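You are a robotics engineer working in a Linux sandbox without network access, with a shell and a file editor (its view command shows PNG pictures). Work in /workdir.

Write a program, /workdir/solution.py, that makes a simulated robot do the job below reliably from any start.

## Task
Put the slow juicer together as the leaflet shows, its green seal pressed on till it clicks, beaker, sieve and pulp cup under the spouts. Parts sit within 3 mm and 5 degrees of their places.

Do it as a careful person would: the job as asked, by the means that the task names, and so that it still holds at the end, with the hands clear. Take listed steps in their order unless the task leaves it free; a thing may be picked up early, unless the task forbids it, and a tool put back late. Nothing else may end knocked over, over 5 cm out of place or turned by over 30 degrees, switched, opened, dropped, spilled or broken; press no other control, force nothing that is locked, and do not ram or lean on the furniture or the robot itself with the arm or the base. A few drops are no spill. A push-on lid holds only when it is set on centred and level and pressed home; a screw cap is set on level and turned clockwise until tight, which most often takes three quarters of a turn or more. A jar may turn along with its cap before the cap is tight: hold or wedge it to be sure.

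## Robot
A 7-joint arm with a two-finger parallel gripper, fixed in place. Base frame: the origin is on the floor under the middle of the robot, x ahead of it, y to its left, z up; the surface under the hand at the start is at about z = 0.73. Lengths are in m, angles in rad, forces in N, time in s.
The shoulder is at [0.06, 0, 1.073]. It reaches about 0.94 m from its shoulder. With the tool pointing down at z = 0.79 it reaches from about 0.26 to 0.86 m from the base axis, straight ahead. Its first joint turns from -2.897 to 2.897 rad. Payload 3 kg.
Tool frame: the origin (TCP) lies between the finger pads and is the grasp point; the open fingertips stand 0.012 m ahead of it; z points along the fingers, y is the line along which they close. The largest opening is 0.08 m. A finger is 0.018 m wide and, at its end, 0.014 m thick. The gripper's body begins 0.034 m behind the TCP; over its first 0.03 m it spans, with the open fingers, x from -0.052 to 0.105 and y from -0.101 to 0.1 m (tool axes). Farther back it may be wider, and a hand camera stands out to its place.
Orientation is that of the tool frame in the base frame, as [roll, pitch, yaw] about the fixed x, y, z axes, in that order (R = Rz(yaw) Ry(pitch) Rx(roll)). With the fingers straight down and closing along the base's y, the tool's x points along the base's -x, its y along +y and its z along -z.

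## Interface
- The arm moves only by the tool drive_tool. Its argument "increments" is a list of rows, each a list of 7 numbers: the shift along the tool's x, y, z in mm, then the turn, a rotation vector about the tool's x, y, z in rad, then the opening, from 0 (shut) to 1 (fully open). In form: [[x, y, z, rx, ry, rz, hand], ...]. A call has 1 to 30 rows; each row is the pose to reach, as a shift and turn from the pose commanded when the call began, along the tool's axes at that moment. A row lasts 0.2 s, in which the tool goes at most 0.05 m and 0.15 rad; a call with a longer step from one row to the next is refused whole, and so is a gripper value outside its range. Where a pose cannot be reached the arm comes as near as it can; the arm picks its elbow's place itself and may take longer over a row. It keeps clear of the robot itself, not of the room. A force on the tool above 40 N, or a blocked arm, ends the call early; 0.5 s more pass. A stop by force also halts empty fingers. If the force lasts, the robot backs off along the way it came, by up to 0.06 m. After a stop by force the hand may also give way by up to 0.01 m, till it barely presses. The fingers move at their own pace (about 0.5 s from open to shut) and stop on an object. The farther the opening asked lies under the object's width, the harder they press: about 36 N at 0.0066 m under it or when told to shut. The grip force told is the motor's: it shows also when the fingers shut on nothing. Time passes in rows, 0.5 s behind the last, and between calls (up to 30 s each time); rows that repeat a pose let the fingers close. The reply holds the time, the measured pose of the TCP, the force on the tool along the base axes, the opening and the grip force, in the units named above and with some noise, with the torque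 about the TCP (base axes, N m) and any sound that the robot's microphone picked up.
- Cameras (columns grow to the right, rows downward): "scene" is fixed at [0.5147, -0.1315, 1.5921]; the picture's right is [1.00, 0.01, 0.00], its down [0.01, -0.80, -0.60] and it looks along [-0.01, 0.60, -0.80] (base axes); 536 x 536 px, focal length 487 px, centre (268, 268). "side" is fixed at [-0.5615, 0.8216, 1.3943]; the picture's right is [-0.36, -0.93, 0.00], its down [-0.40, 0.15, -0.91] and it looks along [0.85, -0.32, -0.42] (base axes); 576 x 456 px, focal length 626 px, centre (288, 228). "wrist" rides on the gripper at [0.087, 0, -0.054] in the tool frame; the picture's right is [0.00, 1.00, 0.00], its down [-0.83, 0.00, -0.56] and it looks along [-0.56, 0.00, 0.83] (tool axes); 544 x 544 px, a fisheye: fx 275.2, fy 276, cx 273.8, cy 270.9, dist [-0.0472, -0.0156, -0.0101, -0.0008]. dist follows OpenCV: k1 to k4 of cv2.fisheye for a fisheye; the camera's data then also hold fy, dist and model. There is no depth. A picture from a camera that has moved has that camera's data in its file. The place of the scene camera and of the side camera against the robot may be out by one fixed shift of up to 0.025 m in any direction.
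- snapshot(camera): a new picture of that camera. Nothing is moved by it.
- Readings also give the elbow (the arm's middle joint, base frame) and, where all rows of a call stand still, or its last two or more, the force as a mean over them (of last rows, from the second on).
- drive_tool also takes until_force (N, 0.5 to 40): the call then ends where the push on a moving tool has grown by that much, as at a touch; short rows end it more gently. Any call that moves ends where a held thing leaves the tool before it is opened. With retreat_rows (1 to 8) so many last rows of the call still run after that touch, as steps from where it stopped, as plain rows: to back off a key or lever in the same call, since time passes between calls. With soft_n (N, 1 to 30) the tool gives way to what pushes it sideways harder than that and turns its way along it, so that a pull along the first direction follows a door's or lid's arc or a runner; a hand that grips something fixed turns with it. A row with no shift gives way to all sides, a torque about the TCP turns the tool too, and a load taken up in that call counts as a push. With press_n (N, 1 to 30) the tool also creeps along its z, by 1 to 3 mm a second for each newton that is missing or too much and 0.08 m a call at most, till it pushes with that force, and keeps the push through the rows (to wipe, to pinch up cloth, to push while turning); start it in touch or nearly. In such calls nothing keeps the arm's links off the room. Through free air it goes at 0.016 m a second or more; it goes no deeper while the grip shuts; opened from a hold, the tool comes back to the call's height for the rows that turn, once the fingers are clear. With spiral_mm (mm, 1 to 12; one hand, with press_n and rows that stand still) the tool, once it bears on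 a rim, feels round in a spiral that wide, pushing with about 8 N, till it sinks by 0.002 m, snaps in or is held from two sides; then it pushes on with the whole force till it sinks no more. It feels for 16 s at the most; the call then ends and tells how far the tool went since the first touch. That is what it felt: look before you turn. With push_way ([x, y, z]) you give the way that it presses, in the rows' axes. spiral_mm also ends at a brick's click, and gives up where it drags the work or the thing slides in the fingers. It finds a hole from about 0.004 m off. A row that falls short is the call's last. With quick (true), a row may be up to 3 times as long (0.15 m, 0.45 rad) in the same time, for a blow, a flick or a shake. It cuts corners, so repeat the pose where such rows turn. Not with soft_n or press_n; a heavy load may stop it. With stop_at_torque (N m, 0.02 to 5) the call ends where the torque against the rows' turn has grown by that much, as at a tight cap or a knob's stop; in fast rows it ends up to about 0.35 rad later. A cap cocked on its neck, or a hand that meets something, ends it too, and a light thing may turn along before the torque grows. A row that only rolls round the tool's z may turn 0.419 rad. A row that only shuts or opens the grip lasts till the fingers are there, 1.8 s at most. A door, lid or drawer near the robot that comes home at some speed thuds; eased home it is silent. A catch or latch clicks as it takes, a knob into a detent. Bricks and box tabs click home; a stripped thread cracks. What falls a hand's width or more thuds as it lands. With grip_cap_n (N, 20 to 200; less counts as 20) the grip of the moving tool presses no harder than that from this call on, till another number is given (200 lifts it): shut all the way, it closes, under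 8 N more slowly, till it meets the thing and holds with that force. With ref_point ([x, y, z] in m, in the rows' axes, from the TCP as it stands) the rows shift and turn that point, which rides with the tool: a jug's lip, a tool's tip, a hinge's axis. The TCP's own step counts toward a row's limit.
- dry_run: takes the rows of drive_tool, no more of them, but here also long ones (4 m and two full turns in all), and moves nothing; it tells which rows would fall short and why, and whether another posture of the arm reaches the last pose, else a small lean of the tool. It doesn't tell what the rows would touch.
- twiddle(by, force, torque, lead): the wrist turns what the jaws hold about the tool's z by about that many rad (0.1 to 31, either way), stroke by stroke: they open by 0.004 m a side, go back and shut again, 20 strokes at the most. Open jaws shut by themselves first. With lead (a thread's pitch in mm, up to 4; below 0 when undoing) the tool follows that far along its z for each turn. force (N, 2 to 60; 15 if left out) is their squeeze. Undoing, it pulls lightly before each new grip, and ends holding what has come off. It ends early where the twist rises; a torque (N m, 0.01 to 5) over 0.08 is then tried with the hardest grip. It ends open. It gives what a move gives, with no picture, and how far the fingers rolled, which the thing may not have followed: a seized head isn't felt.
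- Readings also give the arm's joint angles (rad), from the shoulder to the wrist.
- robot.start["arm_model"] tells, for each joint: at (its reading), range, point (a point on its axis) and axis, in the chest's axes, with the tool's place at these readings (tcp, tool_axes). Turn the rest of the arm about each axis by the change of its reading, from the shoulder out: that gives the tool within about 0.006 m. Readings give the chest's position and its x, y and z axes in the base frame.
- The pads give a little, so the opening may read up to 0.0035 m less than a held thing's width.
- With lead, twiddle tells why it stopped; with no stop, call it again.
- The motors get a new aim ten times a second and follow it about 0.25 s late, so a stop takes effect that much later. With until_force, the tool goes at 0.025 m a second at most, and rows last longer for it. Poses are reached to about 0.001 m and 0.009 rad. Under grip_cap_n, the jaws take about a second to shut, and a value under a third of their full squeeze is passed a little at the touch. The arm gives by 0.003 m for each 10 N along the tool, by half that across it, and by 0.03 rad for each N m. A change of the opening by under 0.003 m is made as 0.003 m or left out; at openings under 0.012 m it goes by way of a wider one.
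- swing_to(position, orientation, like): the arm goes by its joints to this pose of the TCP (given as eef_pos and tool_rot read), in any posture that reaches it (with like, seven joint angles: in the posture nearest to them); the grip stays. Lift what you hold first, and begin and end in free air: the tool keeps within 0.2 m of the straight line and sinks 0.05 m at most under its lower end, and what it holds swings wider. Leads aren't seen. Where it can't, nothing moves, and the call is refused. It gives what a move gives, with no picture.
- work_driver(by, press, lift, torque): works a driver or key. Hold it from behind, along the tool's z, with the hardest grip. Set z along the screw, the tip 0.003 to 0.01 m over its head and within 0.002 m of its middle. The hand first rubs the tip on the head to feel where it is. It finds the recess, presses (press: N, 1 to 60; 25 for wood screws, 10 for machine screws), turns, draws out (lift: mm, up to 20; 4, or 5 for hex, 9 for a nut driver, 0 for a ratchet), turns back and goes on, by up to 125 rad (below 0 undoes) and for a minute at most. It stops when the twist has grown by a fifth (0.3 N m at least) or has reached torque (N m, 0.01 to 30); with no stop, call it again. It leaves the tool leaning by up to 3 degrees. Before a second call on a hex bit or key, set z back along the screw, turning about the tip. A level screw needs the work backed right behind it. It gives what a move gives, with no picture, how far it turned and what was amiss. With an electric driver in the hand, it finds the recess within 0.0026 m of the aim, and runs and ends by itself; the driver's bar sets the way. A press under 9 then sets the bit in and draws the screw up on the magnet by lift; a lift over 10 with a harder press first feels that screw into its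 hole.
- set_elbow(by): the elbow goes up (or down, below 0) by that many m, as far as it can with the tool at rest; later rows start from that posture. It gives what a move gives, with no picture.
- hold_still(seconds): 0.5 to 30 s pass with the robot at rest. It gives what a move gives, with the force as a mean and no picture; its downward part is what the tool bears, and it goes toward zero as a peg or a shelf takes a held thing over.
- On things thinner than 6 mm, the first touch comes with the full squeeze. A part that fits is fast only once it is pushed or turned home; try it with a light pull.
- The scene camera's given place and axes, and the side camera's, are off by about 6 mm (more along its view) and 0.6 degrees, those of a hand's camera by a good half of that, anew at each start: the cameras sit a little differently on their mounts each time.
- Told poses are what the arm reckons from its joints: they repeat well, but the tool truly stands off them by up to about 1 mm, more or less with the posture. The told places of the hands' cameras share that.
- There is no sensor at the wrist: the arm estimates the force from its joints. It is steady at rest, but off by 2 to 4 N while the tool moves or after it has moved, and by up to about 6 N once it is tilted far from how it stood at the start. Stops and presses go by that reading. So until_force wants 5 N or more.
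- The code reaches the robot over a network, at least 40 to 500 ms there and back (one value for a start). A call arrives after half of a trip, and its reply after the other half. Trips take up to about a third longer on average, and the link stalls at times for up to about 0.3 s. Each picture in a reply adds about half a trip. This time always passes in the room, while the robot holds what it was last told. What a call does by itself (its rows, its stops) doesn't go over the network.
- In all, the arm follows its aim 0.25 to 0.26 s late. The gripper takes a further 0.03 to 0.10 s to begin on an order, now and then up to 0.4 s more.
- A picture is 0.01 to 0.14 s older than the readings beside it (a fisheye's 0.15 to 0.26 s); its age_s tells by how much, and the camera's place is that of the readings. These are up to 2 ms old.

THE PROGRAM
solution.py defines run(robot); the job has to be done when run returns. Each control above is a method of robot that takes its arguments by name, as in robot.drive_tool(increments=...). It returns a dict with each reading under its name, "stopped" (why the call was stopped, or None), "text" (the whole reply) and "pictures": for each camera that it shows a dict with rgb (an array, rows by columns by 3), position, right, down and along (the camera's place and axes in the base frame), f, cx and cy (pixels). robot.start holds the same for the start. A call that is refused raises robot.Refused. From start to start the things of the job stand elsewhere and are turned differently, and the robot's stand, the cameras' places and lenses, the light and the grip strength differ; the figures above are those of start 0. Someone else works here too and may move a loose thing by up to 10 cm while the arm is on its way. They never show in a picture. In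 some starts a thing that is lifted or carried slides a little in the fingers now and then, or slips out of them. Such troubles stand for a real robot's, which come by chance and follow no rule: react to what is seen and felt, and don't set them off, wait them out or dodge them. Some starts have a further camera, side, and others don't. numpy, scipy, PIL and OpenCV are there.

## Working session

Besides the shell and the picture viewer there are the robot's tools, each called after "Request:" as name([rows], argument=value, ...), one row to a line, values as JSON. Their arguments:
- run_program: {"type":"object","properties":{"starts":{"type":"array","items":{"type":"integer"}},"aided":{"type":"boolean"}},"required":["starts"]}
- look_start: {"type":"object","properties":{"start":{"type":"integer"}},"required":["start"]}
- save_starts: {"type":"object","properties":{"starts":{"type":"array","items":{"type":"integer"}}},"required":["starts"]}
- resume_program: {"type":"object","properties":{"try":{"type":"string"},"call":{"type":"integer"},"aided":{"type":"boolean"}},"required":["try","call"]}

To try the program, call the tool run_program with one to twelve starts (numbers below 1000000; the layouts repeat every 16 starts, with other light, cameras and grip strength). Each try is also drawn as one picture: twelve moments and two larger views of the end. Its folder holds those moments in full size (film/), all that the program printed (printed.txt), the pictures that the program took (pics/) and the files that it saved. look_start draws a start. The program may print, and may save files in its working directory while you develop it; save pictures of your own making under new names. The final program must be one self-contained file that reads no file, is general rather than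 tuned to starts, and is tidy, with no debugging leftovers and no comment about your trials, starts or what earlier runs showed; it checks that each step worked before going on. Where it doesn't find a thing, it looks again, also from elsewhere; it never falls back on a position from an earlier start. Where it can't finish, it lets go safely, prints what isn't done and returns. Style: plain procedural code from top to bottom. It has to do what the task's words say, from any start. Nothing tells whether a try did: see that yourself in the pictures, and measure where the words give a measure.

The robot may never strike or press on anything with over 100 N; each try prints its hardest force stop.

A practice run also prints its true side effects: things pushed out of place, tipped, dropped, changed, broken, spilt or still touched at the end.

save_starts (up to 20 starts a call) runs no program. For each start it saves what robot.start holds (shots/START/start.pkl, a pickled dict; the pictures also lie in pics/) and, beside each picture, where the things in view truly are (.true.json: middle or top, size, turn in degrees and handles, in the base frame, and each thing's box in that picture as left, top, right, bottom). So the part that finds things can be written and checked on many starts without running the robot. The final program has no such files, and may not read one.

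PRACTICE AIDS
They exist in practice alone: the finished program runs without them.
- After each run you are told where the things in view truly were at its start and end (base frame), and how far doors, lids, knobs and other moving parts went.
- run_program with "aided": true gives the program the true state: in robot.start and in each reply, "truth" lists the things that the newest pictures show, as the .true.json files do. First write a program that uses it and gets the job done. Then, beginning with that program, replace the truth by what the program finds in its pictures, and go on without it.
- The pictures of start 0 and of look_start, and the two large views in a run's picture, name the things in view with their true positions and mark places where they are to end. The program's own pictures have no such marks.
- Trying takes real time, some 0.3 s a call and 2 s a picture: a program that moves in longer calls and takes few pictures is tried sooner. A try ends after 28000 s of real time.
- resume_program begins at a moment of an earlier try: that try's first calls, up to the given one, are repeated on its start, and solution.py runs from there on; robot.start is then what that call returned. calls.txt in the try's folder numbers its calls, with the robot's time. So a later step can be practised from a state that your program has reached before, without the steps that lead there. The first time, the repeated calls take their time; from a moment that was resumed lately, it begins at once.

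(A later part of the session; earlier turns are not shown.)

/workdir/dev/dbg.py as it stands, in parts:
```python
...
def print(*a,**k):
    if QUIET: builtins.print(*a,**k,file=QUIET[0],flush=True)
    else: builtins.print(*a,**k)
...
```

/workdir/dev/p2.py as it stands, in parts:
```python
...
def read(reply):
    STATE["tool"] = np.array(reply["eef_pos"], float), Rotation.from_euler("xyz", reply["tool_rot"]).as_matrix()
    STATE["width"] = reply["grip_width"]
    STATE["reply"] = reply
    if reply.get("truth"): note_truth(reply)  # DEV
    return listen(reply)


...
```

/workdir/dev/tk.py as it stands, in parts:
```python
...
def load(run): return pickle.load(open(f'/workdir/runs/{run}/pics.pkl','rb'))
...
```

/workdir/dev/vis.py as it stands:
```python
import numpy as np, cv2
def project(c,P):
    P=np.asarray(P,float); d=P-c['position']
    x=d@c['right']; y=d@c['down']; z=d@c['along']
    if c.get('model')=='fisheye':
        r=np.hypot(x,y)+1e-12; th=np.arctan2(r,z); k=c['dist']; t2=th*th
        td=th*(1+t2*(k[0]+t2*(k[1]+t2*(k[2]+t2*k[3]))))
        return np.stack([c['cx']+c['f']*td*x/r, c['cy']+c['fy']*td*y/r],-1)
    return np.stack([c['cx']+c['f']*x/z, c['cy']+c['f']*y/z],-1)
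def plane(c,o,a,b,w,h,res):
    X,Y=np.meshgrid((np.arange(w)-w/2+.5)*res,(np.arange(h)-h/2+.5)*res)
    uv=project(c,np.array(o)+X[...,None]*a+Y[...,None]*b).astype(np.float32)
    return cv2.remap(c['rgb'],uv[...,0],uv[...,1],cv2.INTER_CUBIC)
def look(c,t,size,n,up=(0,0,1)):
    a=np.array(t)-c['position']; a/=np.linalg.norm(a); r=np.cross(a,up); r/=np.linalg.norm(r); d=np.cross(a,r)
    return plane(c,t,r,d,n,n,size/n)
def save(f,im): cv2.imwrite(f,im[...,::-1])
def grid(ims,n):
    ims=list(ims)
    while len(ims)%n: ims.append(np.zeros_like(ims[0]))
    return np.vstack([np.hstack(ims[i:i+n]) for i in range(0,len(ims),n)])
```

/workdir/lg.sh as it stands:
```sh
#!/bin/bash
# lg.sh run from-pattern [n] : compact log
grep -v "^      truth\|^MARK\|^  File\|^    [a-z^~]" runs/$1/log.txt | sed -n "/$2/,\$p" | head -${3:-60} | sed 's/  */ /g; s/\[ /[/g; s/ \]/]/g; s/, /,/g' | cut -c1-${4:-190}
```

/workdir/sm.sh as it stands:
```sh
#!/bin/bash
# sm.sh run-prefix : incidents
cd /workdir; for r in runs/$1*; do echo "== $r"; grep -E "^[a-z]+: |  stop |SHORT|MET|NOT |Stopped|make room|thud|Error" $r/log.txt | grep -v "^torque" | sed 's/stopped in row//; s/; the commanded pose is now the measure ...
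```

Request:
run_program(starts=[58,66,78,81,83,84,88,89,90,91,94,95], aided=true)

```text
start 58: the program ran to its end; ended at 1038 s after 527 calls; force stops 1, the hardest at 40 N; side effects: none; picture: runs/062_start58/film.png
truly, at the start (base frame, m): juicer motor middle [0.498, 0.357, 0.812], turned -45.0 degrees; juicer bowl middle [0.217, 0.486, 0.774], turned -45.0 degrees; wiper frame middle [0.278, 0.606, 0.762], turned -45.0 degrees; juicer strainer middle [0.393, 0.54, 0.765], turned -45.0 degrees; auger middle [0.654, 0.002, 0.771], turned -26.0 degrees; chute lid middle [0.57, 0.123, 0.781], turned -45.0 degrees; fruit pusher middle [0.813, 0.177, 0.773], turned -45.0 degrees; spout stopper middle [0.343, 0.442, 0.745], turned -45.0 degrees; juice beaker middle [0.639, 0.224, 0.775], turned -45.0 degrees; pulp cup middle [0.709, 0.139, 0.775], turned -45.0 degrees; froth sieve middle [0.742, 0.257, 0.747], turned -45.0 degrees; green seal middle [0.313, 0.696, 0.738], turned 62.0 degrees; right draining tray middle [0.674, 0.153, 0.736], turned -45.0 degrees
truly, at the end (base frame, m): juicer motor middle [0.498, 0.357, 0.812], turned -45.0 degrees; juicer bowl middle [0.512, 0.369, 0.892], turned -45.0 degrees; wiper frame middle [0.509, 0.367, 0.89], turned -40.0 degrees; juicer strainer middle [0.509, 0.367, 0.893], turned -40.0 degrees; auger middle [0.508, 0.367, 0.9], turned -29.0 degrees; chute lid middle [0.512, 0.37, 0.968], turned -45.0 degrees; fruit pusher middle [0.498, 0.355, 0.989], turned -40.0 degrees; spout stopper middle [0.429, 0.38, 0.891], turned -78.0 degrees; juice beaker middle [0.408, 0.385, 0.779], turned -80.0 degrees; pulp cup middle [0.524, 0.267, 0.779], turned 0.0 degrees; froth sieve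 middle [0.409, 0.385, 0.817], turned 28.0 degrees
truly, parts that move: pepper mill crank turns from 0 (shut) to 360 (open) degrees: 0 at the start, 0 to 0 on the way, 0 at the end
END pusher

start 66: the program ran to its end; ended at 1017 s after 530 calls; force stops 0; side effects: none; picture: runs/062_start66/film.png
truly, at the start (base frame, m): juicer motor middle [0.392, 0.392, 0.812], turned -45.0 degrees; juicer bowl middle [0.111, 0.521, 0.774], turned -45.0 degrees; wiper frame middle [0.172, 0.641, 0.762], turned -45.0 degrees; juicer strainer middle [0.287, 0.576, 0.765], turned -45.0 degrees; auger middle [0.542, 0.048, 0.771], turned -46.0 degrees; chute lid middle [0.464, 0.153, 0.781], turned -47.0 degrees; fruit pusher middle [0.708, 0.2, 0.773], turned -46.0 degrees; spout stopper middle [0.157, 0.343, 0.741], turned -155.0 degrees; juice beaker middle [0.535, 0.252, 0.775], turned -46.0 degrees; pulp cup middle [0.631, 0.122, 0.775], turned 169.0 degrees; froth sieve middle [0.64, 0.283, 0.747], turned -46.0 degrees; green seal middle [0.342, 0.755, 0.734], turned 103.0 degrees; left draining tray middle [0.189, 0.568, 0.736], turned -45.0 degrees
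truly, at the end (base frame, m): juicer motor middle [0.392, 0.392, 0.812], turned -45.0 degrees; juicer bowl middle [0.404, 0.404, 0.892], turned -46.0 degrees; wiper frame middle [0.401, 0.403, 0.89], turned -56.0 degrees; juicer strainer middle [0.401, 0.402, 0.893], turned -51.0 degrees; auger middle [0.402, 0.401, 0.9], turned -81.0 degrees; chute lid middle [0.405, 0.405, 0.968], turned -45.0 degrees; fruit pusher middle [0.389, 0.39, 0.989], turned -53.0 degrees; spout stopper middle [0.322, 0.417, 0.891], turned 139.0 degrees; juice beaker middle [0.303, 0.418, 0.779], turned -92.0 degrees; pulp cup middle [0.419, 0.303, 0.779], turned -156.0 degrees; froth sieve middle [0.304, 0.418, 0.817], turned -121.0 degrees; green seal middle [0.401, 0.402, 0.867], turned 101.0 degrees
truly, parts that move: coffee mill drawer slides from 0 (shut) to 70 (open) mm: -0 at the start, -0 to -0 on the way, -0 at the end; coffee mill crank turns from 0 (shut) to 360 (open) degrees: -0 at the start, -0 to -0 on the way, -0 at the end
END pusher

start 78: the program ran to its end; ended at 910 s after 467 calls; force stops 0; side effects: none; picture: runs/062_start78/film.png
truly, at the start (base frame, m): juicer motor middle [0.427, 0.286, 0.812], turned -45.0 degrees; juicer bowl middle [0.147, 0.415, 0.774], turned -45.0 degrees; wiper frame middle [0.207, 0.535, 0.762], turned -45.0 degrees; juicer strainer middle [0.322, 0.47, 0.765], turned -45.0 degrees; auger middle [0.581, -0.05, 0.771], turned -45.0 degrees; chute lid middle [0.5, 0.053, 0.781], turned -45.0 degrees; fruit pusher middle [0.757, 0.11, 0.773], turned -25.0 degrees; spout stopper middle [0.187, 0.302, 0.745], turned -26.0 degrees; juice beaker middle [0.568, 0.153, 0.775], turned -45.0 degrees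; pulp cup middle [0.65, 0.021, 0.775], turned 61.0 degrees; froth sieve middle [0.672, 0.187, 0.747], turned -45.0 degrees; green seal middle [0.432, 0.636, 0.734], turned -147.0 degrees; right draining tray middle [0.603, 0.083, 0.736], turned -45.0 degrees
truly, at the end (base frame, m): juicer motor middle [0.428, 0.286, 0.812], turned -45.0 degrees; juicer bowl middle [0.441, 0.298, 0.892], turned -45.0 degrees; wiper frame middle [0.438, 0.296, 0.89], turned -51.0 degrees; juicer strainer middle [0.438, 0.296, 0.893], turned -50.0 degrees; auger middle [0.437, 0.295, 0.9], turned -81.0 degrees; chute lid middle [0.443, 0.3, 0.968], turned -45.0 degrees; fruit pusher middle [0.428, 0.286, 0.989], turned -31.0 degrees; spout stopper middle [0.359, 0.31, 0.89], turned -62.0 degrees; juice beaker middle [0.338, 0.313, 0.779], turned -90.0 degrees; pulp cup middle [0.455, 0.196, 0.779], turned 97.0 degrees; froth sieve middle [0.339, 0.313, 0.817], turned -71.0 degrees; green seal middle [0.438, 0.295, 0.867], turned -162.0 degrees
truly, parts that move: coffee mill drawer slides from 0 (shut) to 70 (open) mm: -0 at the start, -0 to -0 on the way, -0 at the end; coffee mill crank turns from 0 (shut) to 360 (open) degrees: -0 at the start, -0 to -0 on the way, -0 at the end
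END pusher

start 81: the program ran to its end; ended at 518 s after 242 calls; force stops 0; side effects: none; picture: runs/062_start81/film.png
truly, at the start (base frame, m): juicer motor middle [0.534, 0.392, 0.812], turned -45.0 degrees; juicer bowl middle [0.253, 0.521, 0.774], turned -45.0 degrees; wiper frame middle [0.313, 0.641, 0.762], turned -45.0 degrees; juicer strainer middle [0.429, 0.576, 0.765], turned -45.0 degrees; auger middle [0.687, 0.056, 0.771], turned -45.0 degrees; chute lid middle [0.606, 0.159, 0.781], turned -45.0 degrees; fruit pusher middle [0.849, 0.212, 0.773], turned -45.0 degrees; spout stopper middle [0.378, 0.477, 0.745], turned -45.0 degrees; juice beaker middle [0.674, 0.26, 0.775], turned -45.0 degrees; pulp cup middle [0.745, 0.175, 0.775], turned -45.0 degrees; froth sieve middle [0.793, 0.3, 0.747], turned 145.0 degrees; green seal middle [0.366, 0.731, 0.738], turned -78.0 degrees
truly, at the end (base frame, m): juicer motor middle [0.534, 0.392, 0.812], turned -45.0 degrees; juicer bowl middle [0.547, 0.405, 0.892], turned -45.0 degrees; wiper frame middle [0.313, 0.641, 0.762], turned -45.0 degrees; juicer strainer middle [0.428, 0.575, 0.765], turned -45.0 degrees; auger middle [0.687, 0.056, 0.771], turned -45.0 degrees; chute lid middle [0.606, 0.159, 0.781], turned -45.0 degrees; fruit pusher middle [0.849, 0.212, 0.773], turned -45.0 degrees; spout stopper middle [0.376, 0.46, 0.743], turned 9.0 degrees; juice beaker middle [0.442, 0.417, 0.779], turned -80.0 degrees; pulp cup middle [0.561, 0.303, 0.779], turned 0.0 degrees; froth sieve middle [0.442, 0.417, 0.817], turned -170.0 degrees; green seal middle [0.366, 0.73, 0.738], turned -78.0 degrees; left draining tray middle [0.33, 0.567, 0.736], turned -45.0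 degrees
END bowl

start 83: the program ran to its end; ended at 921 s after 483 calls; force stops 0; side effects: none; picture: runs/062_start83/film.png
truly, at the start (base frame, m): juicer motor middle [0.534, 0.392, 0.812], turned -45.0 degrees; juicer bowl middle [0.253, 0.521, 0.774], turned -45.0 degrees; wiper frame middle [0.313, 0.641, 0.762], turned -45.0 degrees; juicer strainer middle [0.429, 0.576, 0.765], turned -45.0 degrees; auger middle [0.716, 0.073, 0.771], turned 7.0 degrees; chute lid middle [0.606, 0.159, 0.781], turned -45.0 degrees; fruit pusher middle [0.849, 0.212, 0.773], turned -45.0 degrees; spout stopper middle [0.378, 0.477, 0.745], turned -45.0 degrees; juice beaker middle [0.674, 0.26, 0.775], turned -45.0 degrees; pulp cup middle [0.771, 0.178, 0.775], turned 133.0 degrees; froth sieve middle [0.796, 0.303, 0.747], turned -170.0 degrees; green seal middle [0.531, 0.685, 0.734], turned 176.0 degrees; left draining tray middle [0.33, 0.568, 0.736], turned -45.0 degrees
truly, at the end (base frame, m): juicer motor middle [0.534, 0.392, 0.812], turned -45.0 degrees; juicer bowl middle [0.546, 0.405, 0.892], turned -45.0 degrees; wiper frame middle [0.543, 0.402, 0.89], turned -48.0 degrees; juicer strainer middle [0.544, 0.403, 0.893], turned -45.0 degrees; auger middle [0.542, 0.397, 0.904], turned 1.0 degrees; chute lid middle [0.546, 0.408, 0.971], turned -45.0 degrees; fruit pusher middle [0.531, 0.393, 0.991], turned -17.0 degrees; spout stopper middle [0.464, 0.418, 0.89], turned -80.0 degrees; juice beaker middle [0.444, 0.419, 0.779], turned -90.0 degrees; pulp cup middle [0.56, 0.303, 0.779], turned 168.0 degrees; froth sieve middle [0.444, 0.419, 0.817], turned -121.0 degrees
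truly, parts that move: coffee mill drawer slides from 0 (shut) to 70 (open) mm: -0 at the start, -0 to -0 on the way, -0 at the end
END pusher

start 84: the program ran to its end; ended at 912 s after 475 calls; force stops 0; side effects: none; picture: runs/062_start84/film.png
truly, at the start (base frame, m): juicer motor middle [0.498, 0.427, 0.812], turned -45.0 degrees; juicer bowl middle [0.217, 0.556, 0.774], turned -45.0 degrees; wiper frame middle [0.278, 0.677, 0.762], turned -45.0 degrees; juicer strainer middle [0.393, 0.611, 0.765], turned -45.0 degrees; auger middle [0.651, 0.091, 0.771], turned -45.0 degrees; chute lid middle [0.57, 0.194, 0.781], turned -45.0 degrees; fruit pusher middle [0.813, 0.247, 0.773], turned -45.0 degrees; spout stopper middle [0.252, 0.428, 0.745], turned -93.0 degrees; juice beaker middle [0.639, 0.295, 0.775], turned -45.0 degrees; pulp cup middle [0.703, 0.161, 0.775], turned -140.0 degrees; froth sieve middle [0.742, 0.328, 0.747], turned -45.0 degrees; green seal middle [0.438, 0.783, 0.734], turned -138.0 degrees; left draining tray middle [0.295, 0.603, 0.736], turned -45.0 degrees
truly, at the end (base frame, m): juicer motor middle [0.498, 0.428, 0.812], turned -45.0 degrees; juicer bowl middle [0.511, 0.439, 0.892], turned -45.0 degrees; wiper frame middle [0.508, 0.438, 0.89], turned -50.0 degrees; juicer strainer middle [0.508, 0.437, 0.893], turned -50.0 degrees; auger middle [0.507, 0.437, 0.9], turned -20.0 degrees; chute lid middle [0.512, 0.441, 0.968], turned -45.0 degrees; fruit pusher middle [0.498, 0.426, 0.989], turned 10.0 degrees; spout stopper middle [0.429, 0.451, 0.89], turned -128.0 degrees; juice beaker middle [0.409, 0.455, 0.779], turned -94.0 degrees; pulp cup middle [0.525, 0.338, 0.779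], turned -105.0 degrees; froth sieve middle [0.409, 0.455, 0.817], turned -45.0 degrees; green seal middle [0.508, 0.437, 0.867], turned 141.0 degrees
truly, parts that move: coffee mill drawer slides from 0 (shut) to 70 (open) mm: -0 at the start, -0 to -0 on the way, -0 at the end
END pusher

start 88: the program ran to its end; ended at 1119 s after 480 calls; force stops 0; side effects: none; picture: runs/062_start88/film.png
truly, at the start (base frame, m): juicer motor middle [0.534, 0.392, 0.812], turned -45.0 degrees; juicer bowl middle [0.253, 0.521, 0.774], turned -45.0 degrees; wiper frame middle [0.313, 0.641, 0.762], turned -45.0 degrees; juicer strainer middle [0.429, 0.576, 0.765], turned -45.0 degrees; auger middle [0.687, 0.056, 0.771], turned -45.0 degrees; chute lid middle [0.606, 0.159, 0.781], turned -45.0 degrees; fruit pusher middle [0.849, 0.212, 0.773], turned -45.0 degrees; spout stopper middle [0.322, 0.333, 0.741], turned 51.0 degrees; juice beaker middle [0.674, 0.26, 0.775], turned -45.0 degrees; pulp cup middle [0.752, 0.117, 0.775], turned 24.0 degrees; froth sieve middle [0.778, 0.293, 0.747], turned -45.0 degrees; green seal middle [0.39, 0.727, 0.738], turned -9.0 degrees
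truly, at the end (base frame, m): juicer motor middle [0.534, 0.392, 0.812], turned -45.0 degrees; juicer bowl middle [0.546, 0.405, 0.892], turned -46.0 degrees; wiper frame middle [0.544, 0.403, 0.89], turned -41.0 degrees; juicer strainer middle [0.543, 0.403, 0.893], turned -41.0 degrees; auger middle [0.543, 0.402, 0.9], turned -11.0 degrees; chute lid middle [0.548, 0.407, 0.968], turned -45.0 degrees; fruit pusher middle [0.533, 0.393, 0.989], turned -21.0 degrees; spout stopper middle [0.464, 0.418, 0.89], turned 5.0 degrees; juice beaker middle [0.444, 0.42, 0.779], turned -80.0 degrees; pulp cup middle [0.56, 0.302, 0.779], turned 69.0 degrees; froth sieve middle [0.444, 0.421, 0.817], turned -11.0 degrees; green seal middle [0.543, 0.402, 0.867], turned 156.0 degrees
truly, parts that move: coffee mill drawer slides from 0 (shut) to 70 (open) mm: -0 at the start, -0 to -0 on the way, -0 at the end
END pusher

start 89: the program ran to its end; ended at 1066 s after 466 calls; force stops 0; side effects: none; picture: runs/062_start89/film.png
truly, at the start (base frame, m): juicer motor middle [0.569, 0.286, 0.812], turned -45.0 degrees; juicer bowl middle [0.288, 0.415, 0.774], turned -45.0 degrees; wiper frame middle [0.349, 0.535, 0.762], turned -45.0 degrees; juicer strainer middle [0.464, 0.47, 0.765], turned -45.0 degrees; auger middle [0.718, -0.07, 0.771], turned 5.0 degrees; chute lid middle [0.641, 0.053, 0.781], turned -45.0 degrees; fruit pusher middle [0.884, 0.106, 0.773], turned -45.0 degrees; spout stopper middle [0.324, 0.3, 0.745], turned -76.0 degrees; juice beaker middle [0.709, 0.153, 0.775], turned -45.0 degrees; pulp cup middle [0.78, 0.069, 0.775], turned -45.0 degrees; froth sieve middle [0.813, 0.187, 0.747], turned -45.0 degrees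; green seal middle [0.435, 0.612, 0.738], turned -152.0 degrees; right draining tray middle [0.745, 0.083, 0.736], turned -45.0 degrees
truly, at the end (base frame, m): juicer motor middle [0.569, 0.286, 0.812], turned -45.0 degrees; juicer bowl middle [0.582, 0.298, 0.892], turned -45.0 degrees; wiper frame middle [0.579, 0.295, 0.89], turned -39.0 degrees; juicer strainer middle [0.579, 0.295, 0.893], turned -41.0 degrees; auger middle [0.579, 0.295, 0.9], turned 9.0 degrees; chute lid middle [0.583, 0.299, 0.968], turned -44.0 degrees; fruit pusher middle [0.567, 0.283, 0.989], turned -31.0 degrees; spout stopper middle [0.499, 0.309, 0.89], turned -111.0 degrees; juice beaker middle [0.48, 0.314, 0.779], turned -79.0 degrees; pulp cup middle [0.596, 0.197, 0.779], turned 0.0 degrees; froth sieve middle [0.48, 0.313, 0.817], turned -30.0 degrees; green seal middle [0.579, 0.295, 0.867], turned 178.0 degrees
truly, parts that move: coffee mill drawer slides from 0 (shut) to 70 (open) mm: -0 at the start, -0 to -0 on the way, -0 at the end
END pusher

start 90: the program ran to its end; ended at 1002 s after 485 calls; force stops 0; side effects: none; picture: runs/062_start90/film.png
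truly, at the start (base frame, m): juicer motor middle [0.498, 0.357, 0.812], turned -45.0 degrees; juicer bowl middle [0.217, 0.486, 0.774], turned -45.0 degrees; wiper frame middle [0.278, 0.606, 0.762], turned -45.0 degrees; juicer strainer middle [0.393, 0.54, 0.765], turned -45.0 degrees; auger middle [0.654, 0.002, 0.771], turned -26.0 degrees; chute lid middle [0.57, 0.123, 0.781], turned -45.0 degrees; fruit pusher middle [0.813, 0.177, 0.773], turned -45.0 degrees; spout stopper middle [0.343, 0.442, 0.745], turned -45.0 degrees; juice beaker middle [0.639, 0.224, 0.775], turned -45.0 degrees; pulp cup middle [0.709, 0.139, 0.775], turned -45.0 degrees; froth sieve middle [0.742, 0.257, 0.747], turned -45.0 degrees; green seal middle [0.313, 0.696, 0.738], turned 62.0 degrees; left draining tray middle [0.295, 0.532, 0.736], turned -45.0 degrees
truly, at the end (base frame, m): juicer motor middle [0.498, 0.357, 0.812], turned -45.0 degrees; juicer bowl middle [0.511, 0.369, 0.892], turned -45.0 degrees; wiper frame middle [0.508, 0.367, 0.89], turned -51.0 degrees; juicer strainer middle [0.508, 0.367, 0.893], turned -51.0 degrees; auger middle [0.508, 0.367, 0.9], turned -30.0 degrees; chute lid middle [0.513, 0.371, 0.968], turned -45.0 degrees; fruit pusher middle [0.498, 0.356, 0.989], turned -57.0 degrees; spout stopper middle [0.429, 0.381, 0.89], turned -79.0 degrees; juice beaker middle [0.409, 0.383, 0.779], turned -80.0 degrees; pulp cup middle [0.526, 0.267, 0.779], turned -10.0 degrees; froth sieve middle [0.409, 0.383, 0.817], turned -10.0 degrees; green seal middle [0.508, 0.367, 0.867], turned -47.0 degrees
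truly, parts that move: pepper mill crank turns from 0 (shut) to 360 (open) degrees: 0 at the start, 0 to 0 on the way, 0 at the end; coffee mill drawer slides from 0 (shut) to 70 (open) mm: -0 at the start, -0 to -0 on the way, -0 at the end
END pusher

start 91: the program ran to its end; ended at 963 s after 488 calls; force stops 0; side effects: none; picture: runs/062_start91/film.png
truly, at the start (base frame, m): juicer motor middle [0.534, 0.463, 0.812], turned -45.0 degrees; juicer bowl middle [0.253, 0.592, 0.774], turned -45.0 degrees; wiper frame middle [0.313, 0.712, 0.762], turned -45.0 degrees; juicer strainer middle [0.429, 0.646, 0.765], turned -45.0 degrees; auger middle [0.687, 0.127, 0.771], turned -45.0 degrees; chute lid middle [0.606, 0.229, 0.781], turned -45.0 degrees; fruit pusher middle [0.825, 0.228, 0.773], turned -132.0 degrees; spout stopper middle [0.378, 0.548, 0.745], turned -45.0 degrees; juice beaker middle [0.674, 0.33, 0.775], turned -45.0 degrees; pulp cup middle [0.745, 0.245, 0.775], turned -45.0 degrees; froth sieve middle [0.778, 0.363, 0.747], turned -45.0 degrees; green seal middle [0.55, 0.727, 0.734], turned -11.0 degrees; left draining tray middle [0.33, 0.639, 0.736], turned -45.0 degrees
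truly, at the end (base frame, m): juicer motor middle [0.534, 0.463, 0.812], turned -45.0 degrees; juicer bowl middle [0.547, 0.475, 0.892], turned -45.0 degrees; wiper frame middle [0.545, 0.473, 0.89], turned -40.0 degrees; juicer strainer middle [0.544, 0.473, 0.893], turned -40.0 degrees; auger middle [0.543, 0.472, 0.9], turned 1.0 degrees; chute lid middle [0.549, 0.477, 0.968], turned -45.0 degrees; fruit pusher middle [0.534, 0.462, 0.989], turned -126.0 degrees; spout stopper middle [0.464, 0.486, 0.89], turned -77.0 degrees; juice beaker middle [0.443, 0.49, 0.779], turned -140.0 degrees; pulp cup middle [0.56, 0.373, 0.779], turned 0.0 degrees; froth sieve middle [0.444, 0.49, 0.817], turned -30.0 degrees
truly, parts that move: coffee mill crank turns from 0 (shut) to 360 (open) degrees: -0 at the start, -0 to -0 on the way, -0 at the end
END pusher

start 94: the program ran to its end; ended at 386 s after 179 calls; force stops 0; side effects: none; picture: runs/062_start94/film.png
truly, at the start (base frame, m): juicer motor middle [0.427, 0.286, 0.812], turned -45.0 degrees; juicer bowl middle [0.147, 0.415, 0.774], turned -45.0 degrees; wiper frame middle [0.207, 0.535, 0.762], turned -45.0 degrees; juicer strainer middle [0.322, 0.47, 0.765], turned -45.0 degrees; auger middle [0.581, -0.05, 0.771], turned -45.0 degrees; chute lid middle [0.5, 0.053, 0.781], turned -45.0 degrees; fruit pusher middle [0.757, 0.11, 0.773], turned -25.0 degrees; spout stopper middle [0.187, 0.302, 0.745], turned -26.0 degrees; juice beaker middle [0.568, 0.153, 0.775], turned -45.0 degrees; pulp cup middle [0.65, 0.021, 0.775], turned 61.0 degrees; froth sieve middle [0.672, 0.187, 0.747], turned -45.0 degrees; green seal middle [0.432, 0.636, 0.734], turned -147.0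 degrees; right draining tray middle [0.603, 0.083, 0.736], turned -45.0 degrees
truly, at the end (base frame, m): juicer motor middle [0.427, 0.286, 0.812], turned -45.0 degrees; juicer bowl middle [0.237, 0.366, 0.776], turned -31.0 degrees; wiper frame middle [0.207, 0.535, 0.762], turned -45.0 degrees; juicer strainer middle [0.323, 0.469, 0.765], turned -45.0 degrees; auger middle [0.581, -0.05, 0.771], turned -45.0 degrees; chute lid middle [0.5, 0.053, 0.781], turned -45.0 degrees; fruit pusher middle [0.757, 0.11, 0.773], turned -25.0 degrees; spout stopper middle [0.193, 0.271, 0.743], turned -43.0 degrees; juice beaker middle [0.339, 0.312, 0.779], turned -94.0 degrees; pulp cup middle [0.455, 0.197, 0.779], turned 161.0 degrees; froth sieve middle [0.339, 0.312, 0.817], turned -125.0 degrees; green seal middle [0.432, 0.636, 0.734], turned -147.0 degrees
END sieve

start 95: the program ran to its end; ended at 950 s after 466 calls; force stops 0; side effects: none; picture: runs/062_start95/film.png
truly, at the start (base frame, m): juicer motor middle [0.498, 0.215, 0.812], turned -45.0 degrees; juicer bowl middle [0.217, 0.344, 0.774], turned -45.0 degrees; wiper frame middle [0.278, 0.465, 0.762], turned -45.0 degrees; juicer strainer middle [0.393, 0.399, 0.765], turned -45.0 degrees; auger middle [0.651, -0.121, 0.771], turned -45.0 degrees; chute lid middle [0.57, -0.018, 0.781], turned -45.0 degrees; fruit pusher middle [0.822, 0.035, 0.773], turned -125.0 degrees; spout stopper middle [0.343, 0.301, 0.745], turned -45.0 degrees; juice beaker middle [0.639, 0.083, 0.775], turned -45.0 degrees; pulp cup middle [0.715, -0.05, 0.775], turned 130.0 degrees; froth sieve middle [0.742, 0.116, 0.747], turned -45.0 degrees; green seal middle [0.439, 0.538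, 0.734], turned -41.0 degrees; left draining tray middle [0.295, 0.391, 0.736], turned -45.0 degrees
truly, at the end (base frame, m): juicer motor middle [0.498, 0.215, 0.812], turned -45.0 degrees; juicer bowl middle [0.51, 0.228, 0.892], turned -45.0 degrees; wiper frame middle [0.508, 0.225, 0.89], turned -50.0 degrees; juicer strainer middle [0.507, 0.226, 0.893], turned -51.0 degrees; auger middle [0.507, 0.225, 0.9], turned -15.0 degrees; chute lid middle [0.512, 0.23, 0.968], turned -45.0 degrees; fruit pusher middle [0.497, 0.216, 0.989], turned -130.0 degrees; spout stopper middle [0.428, 0.24, 0.89], turned -79.0 degrees; juice beaker middle [0.409, 0.242, 0.779], turned -90.0 degrees; pulp cup middle [0.525, 0.126, 0.779], turned 165.0 degrees; froth sieve middle [0.41, 0.242, 0.817], turned -40.0 degrees
truly, parts that move: coffee mill crank turns from 0 (shut) to 360 (open) degrees: -0 at the start, -0 to -0 on the way, -0 at the end; pepper mill crank turns from 0 (shut) to 360 (open) degrees: 0 at the start, 0 to 0 on the way, 0 at the end; coffee mill drawer slides from 0 (shut) to 70 (open) mm: -0 at the start, -0 to -0 on the way, -0 at the end
END pusher
```

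```bash
cd /workdir; ./sm.sh 062; ./lg.sh 062_start83 "take frame" 30 170; grep "truth" runs/062_start83/log.txt | tail -6; cat > /tmp/t31.py <<'E'
exec(open('/workdir/dev/tk.py').read())
for c in load('062_start83')[-12:]:
    print(c['name'],{t['name'][-6:]:(t['centre'],t['tilt']) for t in c['truth'] if t['name'] in('auger','chute lid','juicer strainer','green seal')})
E
python3 /tmp/t31.py
```

```text
== runs/062_start58
stop 241.1 8: the held thing left the tool [0.7422, 0.2573, 0.7895] [0.3, 1.2, -1.6]
sieve: it slipped from the fingers.
make room frame 6.560239023513489 0.5680591939285831
stop 681.2 4: the force on the tool passed its limit at 40 N (the readings are from after the stop) [0.5019, 0.3698, 0.9457] [-0.
== runs/062_start66
bowl: it does not go in.
stop 552.6 2: the held thing left the tool [0.3412, 0.7536, 0.7458] [0.5, 0.5, 0.0]
== runs/062_start78
sieve: it is no longer where it was.
== runs/062_start81
stop 305.2 5: the held thing left the tool [0.2884, 0.4789, 0.9971] [2.9, -0.1, 0.3]
bowl: it slipped from the fingers.
5 stopper: there is no room for the hand.
Stopped: there is no room for the hand. Not done: stopper, seal, frame, strainer, auger, lid, pusher.
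== runs/062_start83
SHORT [0.461 0.4155 0.9546] [0.4626 0.4163 0.9628] time: 382.5
stop 455.9 3: the held thing left the tool [0.5319, 0.6853, 0.7472] [-0.1, -0.6, 2.7]
== runs/062_start84
pusher: it is no longer where it was.
== runs/062_start88
SHORT [0.4585 0.4202 0.9574] [0.4627 0.4187 0.9645] time: 431.5
== runs/062_start89
== runs/062_start90
make room frame 6.56656891841001 1.078115924151777
stop 560.8 1: the held thing left the tool [0.3134, 0.6961, 0.7489] [-1.2, 0.0, 3.2]
== runs/062_start91
make room strainer inf 8.097692075374836
== runs/062_start94
cup: it is no longer where it was.
stop 311.0 5: the held thing left the tool [0.1801, 0.3737, 1.0067] [0.3, -0.3, 1.4]
bowl: it slipped from the fingers.
2 bowl: there is no room for the hand.
MET t 362.3 p [0.2806, 0.339, 0.8251] F [0.3, 2.9, 4.1] w 0.0294 0.0
bowl: the hand met something.
bowl: there is no room for the hand.
Stopped: there is no room for the hand. Not done: bowl, stopper, seal, frame, strainer, auger, lid, pusher.
== runs/062_start95
 take frame [50. 0.] err [0.3 0.5 0.1] [(0.61,0.68),(0.42,0.68)]
 gripped frame t 673.0 p [0.313,0.6413,0.7931] F [-1.3,-0.7,1.6] w 0.0647 0.0
 grip frame [-1.4 -0.4 59.8] moved [-1.1 -0.1 0.8] [0.1 -0.8 0.] [0.59,0.59,0.28] true [0.1 -0.4 59.4] tilt 0
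 down frame [0. 0.] 0.0: high by 0.0 t 688.1 p [0.5443,0.4013,0.9221] F [-1.0,-1.1,2.2] w 0.0647 0.0
 inspect frame [1.1 0.1 0.3] [0.3 -0.7 -0.] 0.6 err [-0.2 0.4 0.3]
 take strainer [50. 0.] err [0.2 -0. 0.2] [(0.73,0.89),(0.42,0.88)]
 gripped strainer t 720.0 p [0.4298,0.5764,0.799] F [0.1,-1.0,0.2] w 0.0498 0.0
 grip strainer [1.2 -0.2 64.3] moved [0.1 -0.1 -0.5] [-0. -0.6 -0.] [0.7,0.39,0.33] true [1.8 0.2 65.1] tilt 0
 down strainer [0. 0.] 0.0: high by 0.9 t 737.2 p [0.5453,0.4021,0.9274] F [-0.4,-1.9,2.6] w 0.0498 0.1
 inspect strainer [1. 0.1 0.5] [0.4 -0.5 -0.] 0.79 err [-0.2 0.4 0.3]
 take auger [50. 0.] err [0.9 -0.1 -0.] [(0.6,0.58),(0.42,0.58)]
 gripped auger t 765.4 p [0.7705,0.1771,0.8072] F [-0.2,0.8,1.6] w 0.0191 25.3
 grip auger [-0.6 -0.3 73.7] moved [-0.5 0.2 0.5] [-0.2 0.9 -0.] [0.63,0.4,0.35] true [-0.4 -0.2 73.1] tilt 0
 down auger [0. 0.] 0.0: high by 0.2 t 790.3 p [0.5426,0.4007,0.9361] F [-0.9,0.1,1.3] w 0.0191 25.5
 inspect auger [-0.2 0.2 1.4] [0.8 -0.7 -0.] 0.78 err [0.8 0.4 0.3]
 take lid [40. 0.] err [0.2 -0.1 -0.] -0.0d [(0.62,0.77),(0.47,0.41),(0.42,0.76)]
 gripped lid t 817.6 p [0.5909,0.1436,0.8199] F [-0.6,-0.5,0.3] w 0.0419 24.8
 grip lid [-15.7 1.1 85.9] moved [0.1 -0.5 -0.1] [0.1 -0.1 -0.7] [0.59,0.57,0.28,0.59,0.57] true [-16.1 1.1 86.] tilt 0
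 down lid [0. 0.] 0.0: high by -1.0 t 834.4 p [0.5318,0.3909,1.0062] F [-0.4,-0.4,-0.5] w 0.0419 25.2
 inspect lid [0.4 0.5 1.8] [-1.9 -0. -0.8] 0.61 err [-0.4 -2.7 1.3] 0.1d
 take pusher [20. 10.] err [0.2 0.3 -0.] [(0.64,0.78),(0.42,0.77)]
 gripped pusher t 880.8 p [0.8489,0.2127,0.8118] F [0.2,-0.3,1.1] w 0.0429 24.7
 grip pusher [15.4 -0.7 76.2] moved [2.1 -0.4 -0.5] [0.2 1.1 -0.1] [0.69,0.46,0.39] true [13.2 0.2 77.] tilt 0
 down pusher [0. 0.] 0.0: high by 1.7 t 904.9 p [0.5325,0.3921,1.0297] F [-0.5,0.4,1.3] w 0.0429 25.1
 inspect pusher [-0.4 0.6 1.1] [-1.4 -1.7 0.] 0.65 err [1.7 -2.2 -0.7]
The juicer is put together.
      truth bowl ([0.546, 0.404, 0.892], -45.0, 0, [0.852, 0.932])
      truth frame ([0.544, 0.401, 0.89], -50.0, 0, [0.862, 0.918])
      truth strainer ([0.544, 0.401, 0.893], -50.0, 0, [0.862, 0.924])
      truth auger ([0.543, 0.401, 0.9], 2.0, 0, [0.862, 0.937])
      truth lid ([0.548, 0.408, 0.97], -45.0, 2, [0.92, 1.021])
      truth pusher ([0.531, 0.393, 0.991], -17.0, 2, [0.951, 1.031])
take auger {'rainer': ([0.544, 0.401, 0.893], 0), 'auger': ([0.77, 0.177, 0.771], 0), 'te lid': ([0.606, 0.159, 0.781], 0), 'n seal': ([0.544, 0.401, 0.867], 0)}
put auger {'rainer': ([0.544, 0.401, 0.893], 0), 'auger': ([0.544, 0.402, 0.981], 0), 'te lid': ([0.606, 0.159, 0.781], 0), 'n seal': ([0.544, 0.401, 0.867], 0)}
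inspect auger {'rainer': ([0.544, 0.401, 0.893], 0), 'auger': ([0.543, 0.401, 0.9], 0), 'te lid': ([0.606, 0.159, 0.781], 0), 'n seal': ([0.544, 0.401, 0.867], 0)}
locate lid {'rainer': ([0.544, 0.401, 0.893], 0), 'auger': ([0.543, 0.401, 0.9], 0), 'te lid': ([0.606, 0.159, 0.781], 0), 'n seal': ([0.544, 0.401, 0.867], 0)}
take lid {'rainer': ([0.544, 0.401, 0.893], 0), 'auger': ([0.543, 0.401, 0.9], 0), 'te lid': ([0.606, 0.159, 0.781], 0), 'n seal': ([0.544, 0.401, 0.867], 0)}
put lid {'rainer': ([0.544, 0.401, 0.893], 0), 'auger': ([0.543, 0.401, 0.9], 0), 'te lid': ([0.548, 0.405, 1.002], 0), 'n seal': ([0.544, 0.401, 0.867], 0)}
inspect lid {'rainer': ([0.544, 0.403, 0.893], 0), 'auger': ([0.543, 0.396, 0.905], 11), 'te lid': ([0.548, 0.408, 0.97], 2), 'n seal': ([0.543, 0.402, 0.867], 0)}
inspect lid {'rainer': ([0.544, 0.403, 0.893], 0), 'auger': ([0.543, 0.396, 0.905], 11), 'te lid': ([0.548, 0.408, 0.97], 2), 'n seal': ([0.543, 0.402, 0.867], 0)}
locate pusher {'rainer': ([0.544, 0.403, 0.893], 0), 'auger': ([0.543, 0.396, 0.905], 11), 'te lid': ([0.548, 0.408, 0.97], 2), 'n seal': ([0.543, 0.402, 0.867], 0)}
take pusher {'rainer': ([0.544, 0.403, 0.893], 0), 'auger': ([0.543, 0.396, 0.905], 11), 'te lid': ([0.548, 0.408, 0.97], 2), 'n seal': ([0.543, 0.402, 0.867], 0)}
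put pusher {'rainer': ([0.544, 0.403, 0.893], 0), 'auger': ([0.543, 0.396, 0.905], 11), 'te lid': ([0.548, 0.408, 0.97], 2), 'n seal': ([0.543, 0.402, 0.867], 0)}
inspect pusher {'rainer': ([0.544, 0.403, 0.893], 0), 'auger': ([0.542, 0.397, 0.904], 11), 'te lid': ([0.546, 0.408, 0.971], 2), 'n seal': ([0.543, 0.402, 0.867], 0)}
```

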